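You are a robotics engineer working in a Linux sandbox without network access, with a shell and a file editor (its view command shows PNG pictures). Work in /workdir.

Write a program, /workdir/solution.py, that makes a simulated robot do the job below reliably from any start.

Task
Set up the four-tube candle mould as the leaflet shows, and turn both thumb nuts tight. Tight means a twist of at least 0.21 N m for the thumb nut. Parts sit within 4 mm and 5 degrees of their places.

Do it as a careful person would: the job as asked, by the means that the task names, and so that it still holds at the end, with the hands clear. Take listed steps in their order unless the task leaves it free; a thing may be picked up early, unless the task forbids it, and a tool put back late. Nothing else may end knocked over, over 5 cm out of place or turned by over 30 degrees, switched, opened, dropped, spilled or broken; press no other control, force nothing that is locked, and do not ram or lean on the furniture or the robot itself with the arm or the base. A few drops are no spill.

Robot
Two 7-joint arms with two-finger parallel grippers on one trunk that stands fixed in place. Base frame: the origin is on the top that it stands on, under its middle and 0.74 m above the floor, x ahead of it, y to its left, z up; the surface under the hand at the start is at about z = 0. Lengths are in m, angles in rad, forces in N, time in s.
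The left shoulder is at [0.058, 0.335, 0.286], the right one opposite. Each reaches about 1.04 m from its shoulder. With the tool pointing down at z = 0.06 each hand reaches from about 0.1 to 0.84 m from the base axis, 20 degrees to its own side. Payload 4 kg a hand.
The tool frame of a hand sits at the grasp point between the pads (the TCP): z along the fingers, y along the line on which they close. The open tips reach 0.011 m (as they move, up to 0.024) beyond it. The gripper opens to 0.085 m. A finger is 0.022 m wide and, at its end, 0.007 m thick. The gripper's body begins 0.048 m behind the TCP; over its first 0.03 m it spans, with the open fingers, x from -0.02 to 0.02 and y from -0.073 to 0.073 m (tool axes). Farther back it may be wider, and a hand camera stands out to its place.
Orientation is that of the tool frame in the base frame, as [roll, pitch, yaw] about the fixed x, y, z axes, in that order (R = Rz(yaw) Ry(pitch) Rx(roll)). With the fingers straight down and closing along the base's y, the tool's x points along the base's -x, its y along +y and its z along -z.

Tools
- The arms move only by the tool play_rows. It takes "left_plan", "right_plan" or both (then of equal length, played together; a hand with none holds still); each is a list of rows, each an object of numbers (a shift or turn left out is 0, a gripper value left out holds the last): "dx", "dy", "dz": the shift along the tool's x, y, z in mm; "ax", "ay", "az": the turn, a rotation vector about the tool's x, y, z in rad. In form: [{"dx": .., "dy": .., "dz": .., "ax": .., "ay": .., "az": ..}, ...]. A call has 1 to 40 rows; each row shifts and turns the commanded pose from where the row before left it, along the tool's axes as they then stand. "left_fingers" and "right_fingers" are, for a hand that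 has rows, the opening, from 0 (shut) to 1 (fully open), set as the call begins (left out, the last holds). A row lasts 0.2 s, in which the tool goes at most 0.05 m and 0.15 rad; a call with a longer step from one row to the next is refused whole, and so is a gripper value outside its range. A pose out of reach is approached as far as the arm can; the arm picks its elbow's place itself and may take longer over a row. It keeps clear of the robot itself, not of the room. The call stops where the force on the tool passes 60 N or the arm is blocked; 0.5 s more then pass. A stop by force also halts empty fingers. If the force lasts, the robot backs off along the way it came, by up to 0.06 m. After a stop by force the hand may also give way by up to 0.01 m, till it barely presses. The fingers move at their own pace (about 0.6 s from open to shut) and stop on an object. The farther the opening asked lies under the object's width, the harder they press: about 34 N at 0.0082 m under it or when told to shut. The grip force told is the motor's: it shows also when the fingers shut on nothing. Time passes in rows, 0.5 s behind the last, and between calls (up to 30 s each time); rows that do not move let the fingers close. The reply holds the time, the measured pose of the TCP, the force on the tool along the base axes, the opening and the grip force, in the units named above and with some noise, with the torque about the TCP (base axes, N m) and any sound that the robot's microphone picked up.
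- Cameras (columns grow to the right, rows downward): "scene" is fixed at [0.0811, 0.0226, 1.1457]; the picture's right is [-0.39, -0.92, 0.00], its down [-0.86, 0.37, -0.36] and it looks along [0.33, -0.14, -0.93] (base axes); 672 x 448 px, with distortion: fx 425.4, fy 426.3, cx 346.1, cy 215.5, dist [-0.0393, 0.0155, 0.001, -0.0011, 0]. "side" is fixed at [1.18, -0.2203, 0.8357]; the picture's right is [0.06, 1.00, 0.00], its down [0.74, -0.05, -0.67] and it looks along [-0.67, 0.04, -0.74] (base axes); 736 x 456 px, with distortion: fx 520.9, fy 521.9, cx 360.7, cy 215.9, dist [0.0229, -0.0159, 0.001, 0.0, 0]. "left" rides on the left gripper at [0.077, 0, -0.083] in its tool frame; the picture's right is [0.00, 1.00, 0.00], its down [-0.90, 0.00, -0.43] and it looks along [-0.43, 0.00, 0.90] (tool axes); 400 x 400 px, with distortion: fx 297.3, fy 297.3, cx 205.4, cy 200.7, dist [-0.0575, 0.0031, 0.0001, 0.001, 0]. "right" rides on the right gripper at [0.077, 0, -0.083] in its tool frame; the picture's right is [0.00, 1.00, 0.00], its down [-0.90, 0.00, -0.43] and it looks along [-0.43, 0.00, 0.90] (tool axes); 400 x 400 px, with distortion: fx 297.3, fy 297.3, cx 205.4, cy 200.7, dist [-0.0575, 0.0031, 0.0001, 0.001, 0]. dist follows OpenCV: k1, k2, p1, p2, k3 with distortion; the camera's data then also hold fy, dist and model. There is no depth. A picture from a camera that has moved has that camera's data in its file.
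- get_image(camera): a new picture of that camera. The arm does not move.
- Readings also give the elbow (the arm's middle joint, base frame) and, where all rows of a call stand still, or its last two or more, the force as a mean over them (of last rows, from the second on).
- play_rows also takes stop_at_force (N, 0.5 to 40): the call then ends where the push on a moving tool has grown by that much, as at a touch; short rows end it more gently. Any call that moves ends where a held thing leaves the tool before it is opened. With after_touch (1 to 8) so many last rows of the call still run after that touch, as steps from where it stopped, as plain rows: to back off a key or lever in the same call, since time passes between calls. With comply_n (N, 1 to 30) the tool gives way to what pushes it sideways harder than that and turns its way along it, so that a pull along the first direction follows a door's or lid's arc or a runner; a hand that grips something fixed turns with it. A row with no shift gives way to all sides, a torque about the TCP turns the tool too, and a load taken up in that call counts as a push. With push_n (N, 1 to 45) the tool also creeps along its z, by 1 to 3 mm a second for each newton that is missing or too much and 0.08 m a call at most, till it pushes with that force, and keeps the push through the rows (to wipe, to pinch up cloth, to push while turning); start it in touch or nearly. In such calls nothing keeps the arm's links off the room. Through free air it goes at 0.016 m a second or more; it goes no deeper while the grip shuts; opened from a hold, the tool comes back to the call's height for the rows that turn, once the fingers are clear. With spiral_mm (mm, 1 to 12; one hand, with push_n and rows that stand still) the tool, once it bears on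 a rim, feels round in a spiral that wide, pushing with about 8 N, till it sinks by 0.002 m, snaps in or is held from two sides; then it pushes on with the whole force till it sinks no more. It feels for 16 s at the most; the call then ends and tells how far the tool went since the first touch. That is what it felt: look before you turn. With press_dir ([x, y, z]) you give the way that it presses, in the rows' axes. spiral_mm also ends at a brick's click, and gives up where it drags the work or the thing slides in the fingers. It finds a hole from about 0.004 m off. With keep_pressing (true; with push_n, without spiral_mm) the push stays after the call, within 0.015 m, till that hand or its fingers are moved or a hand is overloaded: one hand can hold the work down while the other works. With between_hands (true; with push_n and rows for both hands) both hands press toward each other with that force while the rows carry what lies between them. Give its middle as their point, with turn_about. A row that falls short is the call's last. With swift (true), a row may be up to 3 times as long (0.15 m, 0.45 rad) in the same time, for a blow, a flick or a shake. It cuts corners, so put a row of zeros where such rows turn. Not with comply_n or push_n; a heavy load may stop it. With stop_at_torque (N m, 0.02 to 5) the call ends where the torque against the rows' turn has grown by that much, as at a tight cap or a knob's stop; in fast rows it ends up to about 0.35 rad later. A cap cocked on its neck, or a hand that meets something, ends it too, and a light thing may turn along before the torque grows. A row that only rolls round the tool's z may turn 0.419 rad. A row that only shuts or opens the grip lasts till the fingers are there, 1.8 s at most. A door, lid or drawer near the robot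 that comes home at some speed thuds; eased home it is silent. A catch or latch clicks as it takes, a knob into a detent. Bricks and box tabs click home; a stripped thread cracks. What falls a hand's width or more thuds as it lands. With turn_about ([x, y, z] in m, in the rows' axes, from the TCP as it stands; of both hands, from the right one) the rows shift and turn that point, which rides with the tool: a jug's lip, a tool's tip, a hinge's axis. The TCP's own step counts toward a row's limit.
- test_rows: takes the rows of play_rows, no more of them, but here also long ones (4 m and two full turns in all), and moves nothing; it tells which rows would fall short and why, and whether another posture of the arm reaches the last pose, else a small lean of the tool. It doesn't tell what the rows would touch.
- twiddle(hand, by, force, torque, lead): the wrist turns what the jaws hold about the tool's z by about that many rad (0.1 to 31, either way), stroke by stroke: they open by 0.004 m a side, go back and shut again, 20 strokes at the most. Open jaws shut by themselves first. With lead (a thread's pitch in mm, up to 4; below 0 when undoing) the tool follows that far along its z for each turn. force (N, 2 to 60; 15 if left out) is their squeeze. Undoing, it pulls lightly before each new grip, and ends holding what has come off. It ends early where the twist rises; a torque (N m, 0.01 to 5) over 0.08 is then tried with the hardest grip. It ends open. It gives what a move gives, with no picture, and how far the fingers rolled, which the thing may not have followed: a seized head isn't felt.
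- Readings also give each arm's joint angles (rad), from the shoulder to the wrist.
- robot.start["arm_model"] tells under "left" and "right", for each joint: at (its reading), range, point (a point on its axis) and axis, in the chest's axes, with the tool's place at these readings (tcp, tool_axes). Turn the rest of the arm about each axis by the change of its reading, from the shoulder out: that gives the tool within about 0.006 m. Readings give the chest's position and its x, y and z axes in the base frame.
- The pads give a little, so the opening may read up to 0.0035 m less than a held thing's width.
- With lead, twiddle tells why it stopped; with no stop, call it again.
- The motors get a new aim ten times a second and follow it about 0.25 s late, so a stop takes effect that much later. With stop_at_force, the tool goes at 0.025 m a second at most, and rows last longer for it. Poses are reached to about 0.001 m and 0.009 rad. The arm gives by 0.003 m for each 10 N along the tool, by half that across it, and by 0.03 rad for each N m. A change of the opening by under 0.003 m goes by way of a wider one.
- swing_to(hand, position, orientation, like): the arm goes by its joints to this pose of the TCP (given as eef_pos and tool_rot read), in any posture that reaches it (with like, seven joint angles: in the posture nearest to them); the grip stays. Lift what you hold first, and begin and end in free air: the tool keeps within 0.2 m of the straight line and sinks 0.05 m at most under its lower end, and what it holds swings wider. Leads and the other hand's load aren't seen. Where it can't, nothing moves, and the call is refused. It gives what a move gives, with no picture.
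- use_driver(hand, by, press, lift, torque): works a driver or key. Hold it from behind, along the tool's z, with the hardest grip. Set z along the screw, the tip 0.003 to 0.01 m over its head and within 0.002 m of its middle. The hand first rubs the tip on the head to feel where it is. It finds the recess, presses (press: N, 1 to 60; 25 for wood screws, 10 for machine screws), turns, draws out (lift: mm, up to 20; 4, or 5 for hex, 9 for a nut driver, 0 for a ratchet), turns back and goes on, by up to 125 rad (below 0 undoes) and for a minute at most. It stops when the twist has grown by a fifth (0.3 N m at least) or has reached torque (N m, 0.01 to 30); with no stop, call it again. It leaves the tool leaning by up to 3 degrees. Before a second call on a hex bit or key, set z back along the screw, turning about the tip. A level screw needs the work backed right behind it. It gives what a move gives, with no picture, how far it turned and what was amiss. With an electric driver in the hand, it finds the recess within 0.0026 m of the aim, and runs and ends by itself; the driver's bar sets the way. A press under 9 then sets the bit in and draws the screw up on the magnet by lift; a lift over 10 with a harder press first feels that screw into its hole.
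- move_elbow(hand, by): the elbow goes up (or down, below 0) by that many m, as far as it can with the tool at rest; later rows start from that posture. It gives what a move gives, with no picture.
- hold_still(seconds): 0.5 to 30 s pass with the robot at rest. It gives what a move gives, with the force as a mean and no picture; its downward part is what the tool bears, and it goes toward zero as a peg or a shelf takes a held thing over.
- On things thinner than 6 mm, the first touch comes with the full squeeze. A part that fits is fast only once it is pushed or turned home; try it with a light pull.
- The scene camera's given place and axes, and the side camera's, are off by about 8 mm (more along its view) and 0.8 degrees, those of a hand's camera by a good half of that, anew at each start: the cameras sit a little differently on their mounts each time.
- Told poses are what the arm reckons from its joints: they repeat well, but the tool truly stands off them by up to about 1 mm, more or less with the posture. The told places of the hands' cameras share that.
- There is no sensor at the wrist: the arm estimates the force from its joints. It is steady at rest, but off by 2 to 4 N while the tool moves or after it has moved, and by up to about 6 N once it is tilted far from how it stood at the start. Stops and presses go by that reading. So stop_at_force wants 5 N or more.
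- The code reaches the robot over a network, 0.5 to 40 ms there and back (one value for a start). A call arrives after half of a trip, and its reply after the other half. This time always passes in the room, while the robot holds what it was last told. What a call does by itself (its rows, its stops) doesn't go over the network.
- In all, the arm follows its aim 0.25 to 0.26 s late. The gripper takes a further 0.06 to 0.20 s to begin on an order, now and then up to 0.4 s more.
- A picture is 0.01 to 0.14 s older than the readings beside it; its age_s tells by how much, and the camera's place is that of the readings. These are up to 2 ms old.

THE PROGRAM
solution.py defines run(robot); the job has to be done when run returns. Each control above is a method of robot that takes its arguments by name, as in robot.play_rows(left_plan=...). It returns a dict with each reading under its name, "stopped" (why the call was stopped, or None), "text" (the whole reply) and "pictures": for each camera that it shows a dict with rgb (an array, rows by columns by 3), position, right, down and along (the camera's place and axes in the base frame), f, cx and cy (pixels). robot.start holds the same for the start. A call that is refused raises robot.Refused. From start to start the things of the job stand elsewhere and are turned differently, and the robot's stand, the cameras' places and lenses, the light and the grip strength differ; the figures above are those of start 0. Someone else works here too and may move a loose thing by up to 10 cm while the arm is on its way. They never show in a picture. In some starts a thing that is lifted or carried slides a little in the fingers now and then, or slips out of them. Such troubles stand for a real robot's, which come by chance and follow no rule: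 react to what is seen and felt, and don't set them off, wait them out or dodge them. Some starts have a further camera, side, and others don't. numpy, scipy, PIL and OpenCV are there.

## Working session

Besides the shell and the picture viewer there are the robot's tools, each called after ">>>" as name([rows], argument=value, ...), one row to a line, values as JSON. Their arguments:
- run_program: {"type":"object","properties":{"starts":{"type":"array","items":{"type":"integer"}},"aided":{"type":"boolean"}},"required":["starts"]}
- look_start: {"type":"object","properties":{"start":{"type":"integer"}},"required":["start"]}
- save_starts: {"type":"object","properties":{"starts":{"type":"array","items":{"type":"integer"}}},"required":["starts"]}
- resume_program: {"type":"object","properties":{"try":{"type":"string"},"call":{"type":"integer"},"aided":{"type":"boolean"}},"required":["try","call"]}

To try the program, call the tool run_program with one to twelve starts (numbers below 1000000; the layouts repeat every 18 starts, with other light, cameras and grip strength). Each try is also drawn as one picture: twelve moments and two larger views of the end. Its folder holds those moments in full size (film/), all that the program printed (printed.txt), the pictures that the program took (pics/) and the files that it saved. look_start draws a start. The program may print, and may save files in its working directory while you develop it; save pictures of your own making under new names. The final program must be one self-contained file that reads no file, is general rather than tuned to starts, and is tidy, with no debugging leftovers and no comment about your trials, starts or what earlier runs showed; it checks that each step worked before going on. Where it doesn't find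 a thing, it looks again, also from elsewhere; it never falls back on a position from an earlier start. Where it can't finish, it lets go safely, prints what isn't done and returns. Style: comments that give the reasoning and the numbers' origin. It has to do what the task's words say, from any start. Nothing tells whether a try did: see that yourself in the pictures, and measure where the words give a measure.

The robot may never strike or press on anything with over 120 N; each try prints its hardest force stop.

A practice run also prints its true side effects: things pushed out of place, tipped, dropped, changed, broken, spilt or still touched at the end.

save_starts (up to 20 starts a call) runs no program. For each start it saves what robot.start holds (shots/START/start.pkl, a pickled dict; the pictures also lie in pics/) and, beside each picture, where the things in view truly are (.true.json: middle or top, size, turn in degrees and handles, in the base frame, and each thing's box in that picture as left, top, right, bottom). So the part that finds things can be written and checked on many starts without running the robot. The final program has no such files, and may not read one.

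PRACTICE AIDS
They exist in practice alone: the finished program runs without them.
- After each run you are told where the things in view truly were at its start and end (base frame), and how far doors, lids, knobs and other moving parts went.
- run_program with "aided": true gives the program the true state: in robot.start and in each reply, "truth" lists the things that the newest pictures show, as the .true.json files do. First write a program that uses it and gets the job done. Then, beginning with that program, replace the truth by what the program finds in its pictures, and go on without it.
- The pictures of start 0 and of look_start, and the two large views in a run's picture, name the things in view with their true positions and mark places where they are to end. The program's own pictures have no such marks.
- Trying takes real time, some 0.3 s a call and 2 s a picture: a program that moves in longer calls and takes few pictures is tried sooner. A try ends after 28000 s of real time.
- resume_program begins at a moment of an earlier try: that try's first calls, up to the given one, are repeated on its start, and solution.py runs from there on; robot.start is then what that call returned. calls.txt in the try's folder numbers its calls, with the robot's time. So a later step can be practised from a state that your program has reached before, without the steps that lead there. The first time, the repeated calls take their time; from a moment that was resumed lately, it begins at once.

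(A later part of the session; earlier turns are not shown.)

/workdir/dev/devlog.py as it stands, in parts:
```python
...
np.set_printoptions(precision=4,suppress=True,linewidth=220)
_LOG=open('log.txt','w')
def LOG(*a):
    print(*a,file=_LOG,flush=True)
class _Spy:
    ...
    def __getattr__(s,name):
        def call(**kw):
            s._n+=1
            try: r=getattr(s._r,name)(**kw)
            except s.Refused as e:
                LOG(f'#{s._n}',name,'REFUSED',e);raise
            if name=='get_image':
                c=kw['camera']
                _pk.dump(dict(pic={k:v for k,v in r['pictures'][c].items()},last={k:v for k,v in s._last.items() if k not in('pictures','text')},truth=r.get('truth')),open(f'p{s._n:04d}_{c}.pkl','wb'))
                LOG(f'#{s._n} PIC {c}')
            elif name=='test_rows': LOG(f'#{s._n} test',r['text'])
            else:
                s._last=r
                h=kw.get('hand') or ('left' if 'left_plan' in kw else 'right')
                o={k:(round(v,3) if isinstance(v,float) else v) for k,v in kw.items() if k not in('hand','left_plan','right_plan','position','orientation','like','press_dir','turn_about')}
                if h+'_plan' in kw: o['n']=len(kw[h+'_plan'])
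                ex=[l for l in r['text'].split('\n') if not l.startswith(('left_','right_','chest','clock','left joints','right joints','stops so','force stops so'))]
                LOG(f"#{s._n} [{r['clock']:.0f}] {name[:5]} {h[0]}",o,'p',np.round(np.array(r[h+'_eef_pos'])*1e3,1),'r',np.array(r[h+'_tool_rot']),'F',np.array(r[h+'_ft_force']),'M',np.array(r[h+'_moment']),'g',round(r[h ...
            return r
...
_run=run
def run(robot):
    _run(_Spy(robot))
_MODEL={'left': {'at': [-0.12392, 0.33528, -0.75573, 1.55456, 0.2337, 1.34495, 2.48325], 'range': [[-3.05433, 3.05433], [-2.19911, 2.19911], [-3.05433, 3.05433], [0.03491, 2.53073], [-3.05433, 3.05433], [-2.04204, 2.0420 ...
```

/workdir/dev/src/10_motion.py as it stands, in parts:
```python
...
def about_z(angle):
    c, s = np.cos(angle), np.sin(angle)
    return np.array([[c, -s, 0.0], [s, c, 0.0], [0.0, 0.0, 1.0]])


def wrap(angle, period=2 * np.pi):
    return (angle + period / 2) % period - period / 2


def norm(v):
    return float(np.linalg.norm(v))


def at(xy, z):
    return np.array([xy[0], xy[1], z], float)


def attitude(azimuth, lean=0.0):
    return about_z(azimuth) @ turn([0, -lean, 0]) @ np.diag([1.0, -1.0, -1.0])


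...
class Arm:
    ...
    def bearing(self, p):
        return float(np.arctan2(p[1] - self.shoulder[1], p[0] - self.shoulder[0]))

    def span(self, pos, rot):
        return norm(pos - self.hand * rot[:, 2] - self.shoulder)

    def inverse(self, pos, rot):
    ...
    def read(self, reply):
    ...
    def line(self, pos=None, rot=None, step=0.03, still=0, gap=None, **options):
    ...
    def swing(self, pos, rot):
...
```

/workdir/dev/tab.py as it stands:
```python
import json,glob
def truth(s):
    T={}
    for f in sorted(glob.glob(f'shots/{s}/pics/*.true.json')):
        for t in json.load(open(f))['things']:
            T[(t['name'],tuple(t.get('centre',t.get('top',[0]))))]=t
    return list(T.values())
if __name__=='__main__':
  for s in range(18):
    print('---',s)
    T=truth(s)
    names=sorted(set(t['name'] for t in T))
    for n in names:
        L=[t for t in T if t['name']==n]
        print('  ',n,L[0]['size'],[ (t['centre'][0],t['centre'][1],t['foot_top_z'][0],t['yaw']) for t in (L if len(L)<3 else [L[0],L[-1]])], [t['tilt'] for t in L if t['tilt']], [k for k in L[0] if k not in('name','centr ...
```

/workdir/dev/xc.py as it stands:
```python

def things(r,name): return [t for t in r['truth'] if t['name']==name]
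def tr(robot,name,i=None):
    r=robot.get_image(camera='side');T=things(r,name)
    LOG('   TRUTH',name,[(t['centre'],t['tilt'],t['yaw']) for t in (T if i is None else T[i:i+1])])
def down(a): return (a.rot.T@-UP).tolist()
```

```bash
cd /workdir; grep -v PIC runs/009_start6/log.txt | sed 's/  */ /g; s/ q \[[^]]*\]//; s/ p \[[^]]*\]//;s/TRUTH thumb nut//;s/TRUTH mould base//;s/play_ l//' | tr -d "'" | tr -d '\n' | sed 's/#/\n#/g' | cut -c1-420
```

```text
#1 [766] swing l {} r [ 3.14 -0.002 -0.948] F [ 1.4 -0.6 -0.6] M [0.23 0.09 0.05] g 50.4 0.1
#2 [767]  {n: 4} r [ 3.14 0. -0.95] F [-0.7 -0.8 -1. ] M [ 0.07 -0.33 0.04] g 50.4 0.1
#3 [779] twidd l {by: 2, lead: 1.25, torque: 0.25} r [ 3.14 0. -0.953] F [3. 0.2 0.7] M [-0.08 0.16 0.14] g 43.9 0.1 fingers rolled: 0.0 strokes: 2 stopped: the twist at the wrist rose to the torque asked for  [([0.362, -0.09, 0.149], 0, 112.0)]  [([0.438, 0.0, 0.082], 0, -131.0)]
#6 [800] twidd l {by: 2, lead: 1.25, torque: 0.35} r [-3.142 -0.004 -2.044] F [-0.2 1.9 -0.7] M [-0.14 -0.34 -0.2 ] g 43.9 0.0 fingers rolled: 1.1 strokes: 4 stopped: the twist at the wrist rose to the torque asked for  [([0.362, -0.09, 0.149], 0, 111.0)]  [([0.438, 0.0, 0.082], 0, -131.0)]
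#9 [810] twidd l {by: 2, lead: 1.25, torque: 0.5} r [-3.138 0.002 2.241] F [ 1.1 -0.7 -1.7] M [ 0.11 -0.01 -0.07] g 43.9 0.0 fingers rolled: 2.007 strokes: 2  [([0.362, -0.09, 0.149], 0, 110.0)]  [([0.438, 0.0, 0.082], 0, -131.0)]
#12 [833] twidd l {by: 2, lead: 1.25, torque: 0.7} r [-3.14 0. 2.346] F [ 0.9 -0.3 1. ] M [ 0.06 -0.11 0.05] g 43.6 0.1 fingers rolled: 2.007 strokes: 2  [([0.362, -0.09, 0.149], 0, 110.0)]  [([0.438, 0.0, 0.082], 0, -131.0)]
#15 [863] twidd l {by: 2, lead: 1.25, torque: 1.0} r [3.141 0.003 2.442] F [ 1.6 -0.9 -0.7] M [ 0.04 -0.11 -0.01] g 44.6 0.0 fingers rolled: 2.007 strokes: 4  [([0.361, -0.09, 0.149], 0, 109.0)]  [([0.438, 0.0, 0.082], 0, -131.0)]
#18 [884] twidd l {by: 2, lead: 1.25, torque: 1.5} r [-3.138 0.01 2.569] F [ 1.8 -1.3 -1.6] M [0.17 0.01 0.03] g 44.3 0.0 fingers rolled: 2.007 strokes: 3  [([0.361, -0.09, 0.149], 0, 108.0)]  [([0.438, 0.0, 0.082], 0, -131.0)]
#21 [886]  {left_fingers: 0.0, n: 4} r [-3.138 0.005 2.573] F [ 1.3 -2. -1.8] M [0.15 0.19 0.3 ] g 29.5 32.6
#22 [887]  {n: 3} r [-3.14 0.005 2.615] F [ 0.8 -1.8 -1.8] M [0.15 0.09 0.01] g 29.2 32.9  [([0.361, -0.09, 0.149], 0, 108.0)]
#24 [888]  {n: 3} r [-3.138 0.005 2.653] F [ 0.6 0.1 -1.2] M [-0.07 0.13 0.04] g 29.2 32.7  [([0.361, -0.09, 0.149], 0, 109.0)]
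#26 [890]  {n: 3} r [-3.138 0.006 2.688] F [ 1.1 0.2 -0.7] M [-0.14 0.2 -0.28] g 28.8 32.7  [([0.361, -0.09, 0.149], 0, 109.0)]
#28 [891]  {n: 3} r [-3.138 0.006 2.723] F [ 1.8 1.7 -2.4] M [-0.38 0.17 -0.35] g 29.2 33.0  [([0.361, -0.09, 0.149], 0, 109.0)]
#30 [892]  {n: 3} r [-3.138 0.005 2.763] F [ 3.4 1.8 -0.3] M [-0.05 0.25 -0.38] g 29.2 33.1  [([0.361, -0.09, 0.149], 0, 109.0)]
#32 [893]  {n: 3} r [-3.14 0.005 2.805] F [ 2.9 0.4 -1.6] M [-0.25 0.03 -0.58] g 29.2 33.2  [([0.361, -0.09, 0.149], 0, 112.0)]
#34 [894]  {n: 3} r [-3.14 0.005 2.847] F [ 1.8 2.5 -1.6] M [-0.41 0.1 -0.35] g 29.2 32.6  [([0.361, -0.09, 0.149], 0, 114.0)]
#36 [895]  {n: 3} r [-3.14 0.005 2.885] F [0.4 2.4 0.2] M [-0.07 -0.23 -0.39] g 29.2 32.6  [([0.361, -0.09, 0.149], 0, 116.0)]
#38 [896]  {n: 3} r [-3.142 0.007 2.929] F [ 1.7 0.5 -1.6] M [-0.11 -0.1 -0.35] g 29.2 32.7  [([0.361, -0.09, 0.149], 0, 118.0)]
#40 [898]  {n: 3} r [3.142 0.007 2.972] F [ 1.5 -0.1 -0.8] M [ 0.06 -0.23 -0.22] g 29.2 32.5  [([0.361, -0.09, 0.149], 0, 121.0)]
#42 [899]  {n: 3} r [-3.141 0.007 3.006] F [ 0.8 1.6 -0.1] M [-0.13 -0.16 -0.32] g 29.2 32.7  [([0.361, -0.09, 0.149], 0, 123.0)]
#44 [900]  {n: 3} r [3.142 0.007 3.049] F [ 1.1 0.4 -1.4] M [-0.05 -0.12 -0.16] g 29.2 32.9  [([0.361, -0.09, 0.149], 0, 125.0)]
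#46 [901]  {n: 3} r [-3.141 0.007 3.091] F [ 1.5 -0.2 -1.4] M [ 0.09 -0.2 -0.14] g 29.2 32.3  [([0.361, -0.09, 0.149], 0, 128.0)]
#48 [902]  {n: 3} r [3.142 0.007 3.129] F [1.2 2.4 1.2] M [ 0.21 0.13 -0.06] g 29.2 33.0  [([0.361, -0.09, 0.149], 0, 130.0)]
#50 [903]  {n: 3} r [-3.138 0.005 3.096] F [ 0.9 1.1 -0.1] M [ 0.03 -0.12 0.06] g 29.2 33.1  [([0.361, -0.09, 0.149], 0, 130.0)]
#52 [904]  {n: 3} r [-3.14 0.007 3.056] F [1.1 2.3 0.1] M [-0.37 -0.11 0.11] g 29.2 33.2  [([0.361, -0.09, 0.149], 0, 128.0)]
#54 [906]  {n: 3} r [-3.14 0.007 3.016] F [ 2.9 1.7 -1.8] M [-0.3 0.26 0.08] g 28.8 32.5  [([0.361, -0.09, 0.149], 0, 126.0)]
#56 [907]  {n: 3} r [-3.14 0.007 2.977] F [ 1.6 -0.6 -2.2] M [-0.16 0.13 0.09] g 28.8 33.5  [([0.361, -0.09, 0.149], 0, 125.0)]
#58 [908]  {n: 3} r [-3.14 0.007 2.94 ] F [ 1.9 1.3 -0.4] M [-0.05 0.07 0.27] g 28.8 32.2  [([0.361, -0.09, 0.149], 0, 123.0)]
#60 [909]  {n: 3} r [-3.14 0.009 2.902] F [ 1.2 -1.6 -2.6] M [ 0.08 -0.16 0.15] g 28.8 33.1  [([0.361, -0.09, 0.149], 0, 121.0)]
#62 [910]  {n: 3} r [3.142 0.009 2.862] F [ 0.5 1.8 -0.4] M [-0.21 0.02 0.46] g 28.8 32.3  [([0.361, -0.09, 0.149], 0, 120.0)]
#64 [911]  {n: 3} r [-3.141 0.009 2.819] F [-0.6 -0.7 -1.7] M [-0.03 -0.26 0.09] g 28.8 32.5  [([0.361, -0.09, 0.149], 0, 118.0)]
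#66 [912]  {n: 3} r [-3.138 0.003 2.78 ] F [-0.8 1.5 -1. ] M [ 0.05 -0.22 0.16] g 29.2 33.1  [([0.361, -0.09, 0.149], 0, 116.0)]
#68 [914]  {n: 3} r [-3.138 0.004 2.744] F [-1.2 2. 0.2] M [-0.1 -0.42 0.31] g 29.2 33.1  [([0.361, -0.09, 0.149], 0, 115.0)]
#70 [916]  {n: 3} r [-3.14 0.004 2.701] F [-0.5 1.6 -1.9] M [-0.48 -0.26 0.33] g 29.2 32.2  [([0.361, -0.09, 0.149], 0, 113.0)]
#72 [917]  {n: 3} r [3.141 0.003 2.665] F [-1.1 1.2 -1.6] M [-0.03 -0.55 0.29] g 29.2 32.9  [([0.361, -0.09, 0.149], 0, 113.0)]
#74 [918]  {n: 3} r [-3.141 0.005 2.621] F [ 0.9 0.3 -3.5] M [-0.02 -0.12 0.3 ] g 29.5 32.9  [([0.361, -0.09, 0.149], 0, 112.0)]
#76 [919]  {n: 3} r [3.14 0.003 2.581] F [-0.3 0.3 -2.8] M [ 0. -0.17 0.26] g 29.5 32.7  [([0.361, -0.09, 0.149], 0, 112.0)]
#78 [921]  {left_fingers: 0.588, n: 2} r [3.14 0.003 2.571] F [ 0.6 0.7 -2.7] M [-0.09 0.11 0.04] g 50.4 0.0
#79 [922]  {n: 3} r [-3.14 0.009 2.572] F [ 1.4 -0.7 0.6] M [ 0.14 0.11 -0.24] g 50.4 0.1
```

```bash
cd /workdir/dev; grep -E 'twidd|swing' ../runs/008_start6/log.txt | grep -o 'q \[[^]]*\]' | tr '\n' ' '; cat > x6.py <<'EOF'
def roll(a,by,gap=None,lead=0,**o):
    n=int(np.ceil(abs(by)/.41))
    if gap is not None:o['left_fingers']=gap/.085
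    a.read(a.robot.play_rows(left_plan=[dict(az=by/n,dz=lead*by/n/6.283)]*n,**o));LOG('   q',a.q,_tm.time()%10000)
def run(robot):
    L=Arm(robot,'left')
    L.line(gap=.038,still=1)
    roll(L,-2.8-L.q[6])
    for k in range(3):
        L.line(gap=.025)
        roll(L,5.6,lead=1.25,**({'stop_at_torque':.25} if k==2 else {}));tr(robot,'thumb nut',0)
        L.line(gap=.038)
        roll(L,-5.6)
    L.read(robot.twiddle(hand='left',by=9,torque=.3));tr(robot,'thumb nut',0);LOG('   q',L.q,_tm.time()%10000);tr(robot,'mould base')
    # how firmly does the base stand
    L.aim,L.aim_rot=L.pos,L.rot
    L.line(gap=0,still=1)
    for k in range(5):
        L.line(L.aim+[-.00076*2,.00065*2,0],still=2);tr(robot,'thumb nut',0)
    L.line(gap=.05,still=1);L.line(at(L.aim,.24))
EOF
cat src/10_motion.py xc.py x6.py devlog.py > ../solution.py
```

```text
q [ 0.01  0.57  0.5   0.95 -0.26  1.68  0.2 ] q [ 0.56  0.19 -0.05  1.87  0.01  1.07 -0.01] q [ 0.49  0.54  0.01  1.35 -0.01  1.25  0.01] q [ 0.02  0.76 -0.85  1.45  0.59  1.2   2.68] q [-0.02  0.82 -0.96  1.43  0.68  1.25  2.97] q [-0.03  0.81 -0.97  1.46  0.7   1.22  2.97] q [ 0.34  0.62 -0.23  1.47  0.16  1.06  0.42] q [ 1.    0.27 -0.03  1.77  0.01  1.1  -0.01] q [ 0.94  0.54 -0.    1.35 -0.    1.25  0.  ] q [ 0.45  0.78 -0.92  1.45  0.65  1.21  2.62] q [ 0.4   0.84 -1.04  1.46  0.75  1.25  2.9 ] q [ 0.39  0.85 -1.06  1.46  0.75  1.25  2.91] q [ 0.75  0.63 -0.31  1.48  0.2   1.06  0.31] 
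```

>>> resume_program(try="008_start6", call=290, aided=true)

```text
start 6: the program ran to its end; ended at 440 s after 33 calls; force stops 0; side effects: none; picture: runs/010_start6/film.png
truly, at the start (base frame, m): mould base middle [0.438, 0.0, 0.082], turned -131.0 degrees; wick pin middle [0.699, -0.094, 0.083], turned 143.0 degrees; mould tube middle [0.778, -0.155, 0.069], turned 143.0 degrees; wick pin middle [0.659, -0.147, 0.083], turned 143.0 degrees; mould tube middle [0.738, -0.207, 0.069], turned 143.0 degrees; wick pin middle [0.619, -0.199, 0.083], turned 143.0 degrees; mould tube middle [0.698, -0.26, 0.069], turned 143.0 degrees; wick pin middle [0.579, -0.251, 0.083], turned 143.0 degrees; mould tube middle [0.658, -0.312, 0.069], turned 143.0 degrees; top plate middle [0.241, 0.156, 0.03], turned -138.0 degrees; spacer sleeve middle [0.155, 0.214, 0.068], turned 132.0 degrees; spacer sleeve middle [0.103, 0.167, 0.068], turned 132.0 degrees; thumb nut middle [0.353, 0.126, 0.008], turned 63.0 degrees; thumb nut middle [0.261, -0.005, 0.008], turned 133.0 degrees; stock carton middle [0.077, -0.789, 0.311], turned 136.0 degrees; pan board middle [0.197, 0.204, 0.012], turned 132.0 degrees
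truly, at the end (base frame, m): mould base middle [0.438, 0.0, 0.082], turned -131.0 degrees; wick pin middle [0.475, 0.044, 0.081], turned 173.0 degrees; mould tube middle [0.475, 0.044, 0.083], turned 180.0 degrees; wick pin middle [0.45, 0.015, 0.081], turned 176.0 degrees; mould tube middle [0.451, 0.014, 0.083], turned -178.0 degrees; wick pin middle [0.427, -0.014, 0.081], turned -174.0 degrees; mould tube middle [0.427, -0.014, 0.083], turned -175.0 degrees; wick pin middle [0.401, -0.042, 0.081], turned -176.0 degrees; mould tube middle [0.401, -0.042, 0.083], turned -172.0 degrees; top plate middle [0.439, 0.0, 0.145], turned -131.0 degrees; spacer sleeve middle [0.515, 0.089, 0.078], turned 23.0 degrees; spacer sleeve middle [0.362, -0.089, 0.078], turned 20.0 degrees; thumb nut middle [0.515, 0.09, 0.152], turned 38.0 degrees; thumb nut middle [0.261, -0.005, 0.008], turned 133.0 degrees; pan board middle [0.197, 0.204, 0.012], turned 132.0 degrees; tube board middle [0.686, -0.209, 0.012], turned 143.0 degrees
```

```bash
cd /workdir; grep -v PIC runs/010_start6/log.txt | sed 's/  */ /g;s/TRUTH thumb nut//;s/TRUTH mould base//;s/play_ l//' | tr -d "'" | tr -d '\n' | sed 's/#/\n#/g' | cut -c1-420
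```

```text
#1 [354]  {left_fingers: 0.447, n: 2} p [514.8 90.2 175.1] r [-3.141 -0.002 -0.487] F [2.7 0.2 1.9] M [ 0.08 0.19 -0.05] g 38.5 0.0
#2 [357]  {n: 7} p [514.9 89.3 175.4] r [ 3.136 -0.002 2.325] F [ 2.6 0.3 -1. ] M [-0.02 0.16 0.06] g 38.5 0.0 q [ 1.131 0.894 1.278 1.491 -0.857 1.391 -2.135] 8122.194665431976
#3 [358]  {left_fingers: 0.294, n: 1} p [516.1 90.4 175.4] r [3.14 0.003 2.325] F [4.3 0.8 0.1] M [ 0.06 -0.26 0.04] g 29.9 19.0
#4 [363]  {n: 14} p [516. 90.6 173.7] r [-3.14 0.004 3.006] F [ 3.6 2.3 -0.7] M [-0.04 0.02 0.08] g 29.9 19.3 q [-0.119 0.976 -1.292 1.442 0.941 1.414 2.091] 8135.987917423248  [([0.515, 0.09, 0.156], 0, 109.0)]
#6 [364]  {left_fingers: 0.447, n: 1} p [515. 90. 173.8] r [-3.14 0.004 3.006] F [ 2.1 1.4 -0.8] M [-0.17 0.1 -0.04] g 38.2 0.0
#7 [369]  {n: 14} p [515. 89. 174.4] r [3.14 0.004 2.323] F [ 1.3 1. -1.4] M [-0.19 -0.19 0.01] g 38.2 0.0 q [ 1.145 0.927 1.335 1.497 -0.906 1.424 -2.098] 8141.827262878418
#8 [370]  {left_fingers: 0.294, n: 1} p [516.3 90.3 174.4] r [3.14 0.002 2.325] F [ 3.7 2.2 -0.3] M [-0.15 -0.3 0.11] g 29.5 19.2
#9 [375]  {n: 14} p [516.1 90.4 172.3] r [-3.142 0.003 3.009] F [ 2.7 2.5 -0.9] M [-0.12 -0.25 -0.12] g 28.8 16.5 q [-0.124 0.998 -1.325 1.443 0.97 1.435 2.072] 8155.221858739853  [([0.515, 0.09, 0.155], 0, 156.0)]
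#11 [376]  {left_fingers: 0.447, n: 1} p [515. 89.3 172.6] r [-3.142 0.003 3.009] F [ 1.9 0.3 -1.1] M [-0.05 -0.01 -0.13] g 38.5 0.0
#12 [381]  {n: 14} p [515.5 89.1 172.3] r [3.14 0.004 2.327] F [ 0.6 -1. -0.1] M [0.16 0.04 0. ] g 38.5 0.0 q [ 1.157 0.981 1.415 1.497 -0.97 1.48 -2.061] 8160.889989614487
#13 [382]  {left_fingers: 0.294, n: 1} p [515.8 90.6 172.6] r [3.138 0. 2.323] F [2.6 2.1 1. ] M [0.09 0.1 0.08] g 29.5 18.4
#14 [388]  {stop_at_torque: 0.25, n: 14} p [515.4 90.4 171.4] r [3.138 0. 3.004] F [ 2.4 4.2 -2.5] M [-0.06 -0.16 -0.04] g 29.5 18.5 q [-0.106 0.955 -1.243 1.44 0.904 1.388 2.115] 8174.769680023193  [([0.515, 0.09, 0.154], 0, -166.0)]
#16 [390]  {left_fingers: 0.447, n: 1} p [514.9 89.2 171.4] r [3.138 0. 3.004] F [ 0.9 2.5 -1.2] M [-0.32 -0.07 0.02] g 37.4 0.1
#17 [395]  {n: 14} p [515. 89. 171.9] r [-3.141 0.002 2.327] F [ 0.6 1.4 -2.3] M [-0.05 -0.06 0.02] g 37.4 0.1 q [ 1.141 0.925 1.323 1.499 -0.901 1.415 -2.105] 8181.131732463837
#18 [430] twidd l {by: 9, torque: 0.3} p [515.8 90.9 170. ] r [ 3.138 0.002 -0.4 ] F [0.8 0. 0.6] M [-0.13 -0.09 -0.06] g 44.6 0.0 q [ 0.64 0.61 0.26 1.48 -0.18 1.08 0.06] fingers rolled: 9.006 strokes: 4  [([0.515, 0.09, 0.152], 0, 38.0)] q [ 0.637 0.611 0.262 1.475 -0.175 1.079 0.063] 8234.396530389786  [([0.438, 0.0, 0.082], 0, -131.0)]
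#21 [431]  {left_fingers: 0.0, n: 2} p [515.8 90.9 170. ] r [ 3.138 0.002 -0.4 ] F [0.1 0.8 0.4] M [-0.24 -0.19 -0.06] g 29.9 32.9
#22 [432]  {n: 3} p [515.7 91. 170. ] r [ 3.138 0. -0.4 ] F [ 2.2 -0.4 -0.3] M [-0.24 -0.2 -0.04] g 29.9 32.8  [([0.515, 0.09, 0.152], 0, 38.0)]
#24 [434]  {n: 3} p [514.8 91.5 170. ] r [ 3.136 -0.005 -0.401] F [ 3.6 -1.2 -0.2] M [-0.4 -0.27 0. ] g 29.9 32.8  [([0.514, 0.09, 0.152], 0, 38.0)]
#26 [435]  {n: 3} p [513. 93. 170.5] r [ 3.135 -0.007 -0.402] F [ 4.7 -1.8 0.1] M [-0.19 -0.33 0.14] g 29.9 32.1  [([0.513, 0.092, 0.153], 1, 38.0)]
#28 [436]  {n: 3} p [511.3 94.5 170.9] r [ 3.135 -0.007 -0.402] F [ 4.6 -2.2 0.5] M [-0.07 -0.37 0.08] g 29.9 32.6  [([0.511, 0.093, 0.153], 2, 38.0)]
#30 [437]  {n: 3} p [510.6 95.5 171. ] r [ 3.133 -0.009 -0.402] F [ 5.5 -1.9 0.5] M [-0.21 -0.16 0.13] g 29.9 33.0  [([0.51, 0.094, 0.153], 2, 38.0)]
#32 [439]  {left_fingers: 0.588, n: 2} p [510.6 95. 170.7] r [ 3.134 -0.011 -0.402] F [0.3 1. 0.2] M [-0.24 -0.09 0.06] g 49.7 0.1
#33 [440]  {n: 3} p [508.2 97.1 240.5] r [ 3.142 0.002 -0.395] F [2.3 2.1 0.2] M [-0.2 -0.07 -0.11] g 49.7 0.1
```

```bash
cd /workdir; cat > /tmp/q.py <<'EOF'
import sys;sys.path.insert(0,'dev')
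from tab import truth
import numpy as np
for s in range(18):
    T=truth(s);g=lambda n:[t for t in T if t['name']==n]
    b=g('mould base')[0];c=np.array(b['centre'][:2]);y=np.radians(b['yaw']);u=np.array([np.cos(y),np.sin(y)])
    L=np.array([.06,.33]);R=np.array([.06,-.33]);d=lambda p,S:round(float(np.linalg.norm(np.array(p[:2])-S)),2)
    print(s,c,b['yaw'],'studL',[d(c+k*.118*u,L) for k in(-1,1)],'R',[d(c+k*.118*u,R) for k in(-1,1)],'nutL',[d(t['centre'],L) for t in g('thumb nut')],'spL',[d(t['centre'],L) for t in g('spacer sleeve')],'plate',[d(t['centre'],L) for t in g('top plate')],'pin',max(d(t['centre'],R) for t in g('wick pin')),'tube',max(d(t['centre'],R) for t in g('mould tube')))
EOF
python3 /tmp/q.py
```

```text
0 [0.501 0.004] 31.0 studL [0.51, 0.6] R [0.44, 0.67] nutL [0.27, 0.47] spL [0.17, 0.15] plate [0.27] pin 0.73 tube 0.77
1 [ 0.552 -0.086] -119.0 studL [0.63, 0.68] R [0.65, 0.46] nutL [0.29, 0.15] spL [0.27, 0.26] plate [0.38] pin 0.7 tube 0.76
2 [0.447 0.003] -136.0 studL [0.53, 0.51] R [0.63, 0.39] nutL [0.36, 0.46] spL [0.17, 0.17] plate [0.27] pin 0.74 tube 0.79
3 [ 0.481 -0.025] 48.0 studL [0.56, 0.57] R [0.41, 0.64] nutL [0.12, 0.35] spL [0.19, 0.19] plate [0.29] pin 0.68 tube 0.75
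4 [ 0.402 -0.057] -41.0 studL [0.4, 0.63] R [0.43, 0.47] nutL [0.19, 0.24] spL [0.2, 0.19] plate [0.31] pin 0.73 tube 0.78
5 [ 0.475 -0.006] 89.0 studL [0.61, 0.47] R [0.46, 0.61] nutL [0.18, 0.35] spL [0.21, 0.21] plate [0.31] pin 0.71 tube 0.77
6 [0.438 0.   ] -131.0 studL [0.52, 0.52] R [0.62, 0.39] nutL [0.36, 0.39] spL [0.15, 0.17] plate [0.25] pin 0.68 tube 0.74
7 [ 0.427 -0.09 ] -54.0 studL [0.44, 0.68] R [0.45, 0.46] nutL [0.11, 0.37] spL [0.17, 0.17] plate [0.28] pin 0.71 tube 0.77
8 [0.547 0.044] 133.0 studL [0.68, 0.45] R [0.64, 0.61] nutL [0.52, 0.15] spL [0.21, 0.19] plate [0.31] pin 0.71 tube 0.75
9 [ 0.464 -0.077] 141.0 studL [0.69, 0.46] R [0.53, 0.45] nutL [0.39, 0.56] spL [0.17, 0.15] plate [0.27] pin 0.71 tube 0.77
10 [0.406 0.033] 35.0 studL [0.44, 0.5] R [0.39, 0.62] nutL [0.16, 0.1] spL [0.17, 0.17] plate [0.27] pin 0.7 tube 0.76
11 [ 0.5   -0.032] 76.0 studL [0.63, 0.53] R [0.45, 0.62] nutL [0.14, 0.46] spL [0.19, 0.19] plate [0.29] pin 0.72 tube 0.77
12 [0.488 0.   ] -137.0 studL [0.57, 0.53] R [0.66, 0.42] nutL [0.26, 0.39] spL [0.19, 0.19] plate [0.29] pin 0.68 tube 0.75
13 [0.479 0.008] 111.0 studL [0.63, 0.43] R [0.51, 0.59] nutL [0.3, 0.23] spL [0.18, 0.17] plate [0.28] pin 0.73 tube 0.79
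14 [ 0.448 -0.02 ] 117.0 studL [0.63, 0.41] R [0.49, 0.53] nutL [0.65, 0.15] spL [0.18, 0.16] plate [0.28] pin 0.72 tube 0.78
15 [ 0.435 -0.01 ] -34.0 studL [0.39, 0.62] R [0.48, 0.54] nutL [0.44, 0.24] spL [0.16, 0.17] plate [0.27] pin 0.69 tube 0.76
16 [ 0.518 -0.025] 165.0 studL [0.69, 0.47] R [0.63, 0.48] nutL [0.13, 0.42] spL [0.18, 0.16] plate [0.28] pin 0.74 tube 0.79
17 [0.478 0.   ] 15.0 studL [0.47, 0.61] R [0.43, 0.64] nutL [0.3, 0.15] spL [0.2, 0.21] plate [0.3] pin 0.71 tube 0.76
```

```bash
cd /workdir/dev; python3 - <<'EOF'
s=open('devlog.py').read()
s=s.replace("            if name=='get_image':","            _TR.append((s._n,name,{k:v for k,v in r.items() if k not in('pictures',)}))\n            if name=='get_image':")
s=s.replace("_LOG=open","_TR=[]\n_LOG=open")
s=s.replace("    _run(_Spy(robot))","    try: _run(_Spy(robot))\n    finally: _pk.dump(_TR,open('calls.pkl','wb'))")
open('devlog.py','w').write(s)
EOF
cat > x7.py <<'EOF'
CP=np.array([.077,0,-.0827])
def inreach(a,pos,rot):
    pos=np.array(pos,float)
    while a.span(pos,rot)>.712: pos-=about_z(a.bearing(pos))[:,0]*.004
    return pos
def fits(a,pos,rot): return .255<a.span(pos,rot)<.712 and a.inverse(pos,rot) is not None
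def choose(a,stops,leans):
    for lean in leans:
        out=[next((attitude(az,lean) for az in azs if all(fits(a,p,attitude(az,lean)) for p in pts)),None) for pts,azs in stops]
        if all(o is not None for o in out): return out
def viewpose(t,az,lean,dist):
    A=attitude(az,lean);d=A@np.array([-.34,0,.94]);return t-d*dist-A@CP,A
def run(robot):
    L=Arm(robot,'left');R=Arm(robot,'right')
    park={'right':([0.58,-0.45,0.36],attitude(-0.2)),'left':([0.32,0.55,0.36],attitude(0.6))}
    K={}
    def note(r):
        for t in r['truth']:
            l=K.setdefault(t['name'],[]);c=np.array(t['centre'])
            if not any(norm(c-o['centre'])<.012 for o in l): l.append(t)
    def look(a,tag):
        r=robot.get_image(camera=a if isinstance(a,str) else a.name);LOG('   TAG',tag);return r
    def near(r,name,p): 
        T=things(r,name);return min(T,key=lambda t:norm(np.array(t['centre'])-p)) if T else None
    R.swing(*park['right']);L.swing(*park['left'])
    note(look('scene','survey'));note(robot.start)
    b=K['mould base'][0]
    def base(r=None):
        nonlocal b
        if r: b=near(r,'mould base',0) or b
        return at(b['centre'],.019),about_z(np.radians(b['yaw']))[:,0],np.radians(b['yaw'])
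    def calibrate(a):
        for daz,lean,dist in((0,.35,.45),(1.4,.35,.33),(0,0,.33),(-1.4,.35,.33),(0,.7,.36)):
            c=base()[0];p,A=viewpose(c,a.bearing(c)+daz,lean,dist);a.swing(inreach(a,p,A),A);base(look(a,'cal'))
    def carry(a,name,p,goal,zg,gap,zc,zh,zs,leans,pick_az,place_az):
        p=np.array(p)
        for k in range(3):
            t=dict(centre=p,yaw=K[name][0]['yaw']) if k==0 else t
            o=choose(a,[([at(p,zg),at(p,zg+.04)],pick_az(t)),([at(goal(),zs),at(goal(),zc)],place_az())],leans)
            if o is None: LOG('SKIP',name);return
            A,B=o
            a.swing(inreach(a,at(p,.23),A),A);a.line(gap=gap);t=near(look(a,'hover '+name),name,p)
            if t is None or t['tilt']>10: LOG('GONE',name);return
            moved=norm(np.array(t['centre'])-p);p=np.array(t['centre'])
            if moved<.005:break
            LOG('MOVED',name,moved)
        z0=t['foot_top_z'][0] if name=='thumb nut' else 0
        a.line(inreach(a,at(p,zg+.055),A));look(a,'close '+name)
        a.line(at(p,zg+z0),still=1);a.line(gap=0,still=2)
        if a.line(at(p,zg+.04)) or a.line(inreach(a,at(p,zc),A)):
            LOG('LOST',name);look(a,'lost');a.line(inreach(a,at(a.aim,.3),a.aim_rot),gap=.085);look(a,'lost');return
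        look(a,'held '+name)
        if a.swing(at(goal(),zc),B):
            LOG('LOST',name);look(a,'lost');a.line(gap=.085);look(a,'lost');return
        r=look(a,'over '+name);base(r);t=near(r,name,a.pos-[0,0,.03])
        off=np.array(t['centre'])-a.aim
        if norm(off[:2])>.03: LOG('LOST2',name);return
        a.line(at(goal()-off,zc));a.line(at(a.aim,zh));look(a,'low '+name)
        a.line(at(a.aim,zs-.004),step=.005,stop_at_force=6)
        if a.pos[2]>zs+.004: look(a,'rim '+name);a.line(push_n=8,spiral_mm=4,press_dir=down(a),still=2)
        a.line(gap=a.gap+.012,still=2);a.line(at(a.aim,.22));look(a,'placed '+name)
    row=lambda a:(lambda:[a.bearing(base()[0])+wrap(base()[2]-a.bearing(base()[0]),np.pi)*f for f in(1,.7)])
    free=lambda a,g:(lambda t=None:[a.bearing(g(t))+d for d in(0,.8,-.8,1.6,-1.6,2.3,-2.3)])
    ctr=lambda t:t['centre']
    calibrate(R)
    for name,par in(('wick pin',(.143,.025,.315,.162,.141)),('mould tube',(.122,.05,.30,.165,.136))):
        for t,k in zip(K[name][:4],(-1.5,-.5,.5,1.5)):
            g=lambda t=None:base()[0]+base()[1]*k*.038
            carry(R,name,t['centre'],g,*par,(.2,.3,.4,.5),free(R,ctr),free(R,g) if 'pin' in name else row(R))
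    R.swing(*park['right']);look('scene','mid');calibrate(L)
    for t,k in zip(K['spacer sleeve'],(-1,1)):
        g=lambda t=None:base()[0]+base()[1]*k*.118
        carry(L,'spacer sleeve',t['centre'],g,.115,.045,.295,.277,.125,(.2,.3,.4,.5),free(L,ctr),free(L,g))
    g=lambda t=None:base()[0]
    carry(L,'top plate',K['top plate'][0]['centre'],g,.036,.075,.225,.187,.151,(0,.15,.3),lambda t:[L.bearing(t['centre'])+wrap(np.radians(t['yaw'])-L.bearing(t['centre']),np.pi)],lambda:row(L)()[:1])
    for t,k in zip(K['thumb nut'],(-1,1)):
        g=lambda t=None:base()[0]+base()[1]*k*.118
        carry(L,'thumb nut',t['centre'],g,.026,.05,.22,.197,.175,(0,),free(L,ctr),free(L,g))
    L.line(inreach(L,at(L.aim,.3),L.aim_rot));L.swing(*park['left']);look('scene','end')
EOF
cat src/10_motion.py xc.py x7.py devlog.py > ../solution.py
```

```text
(no output)
```

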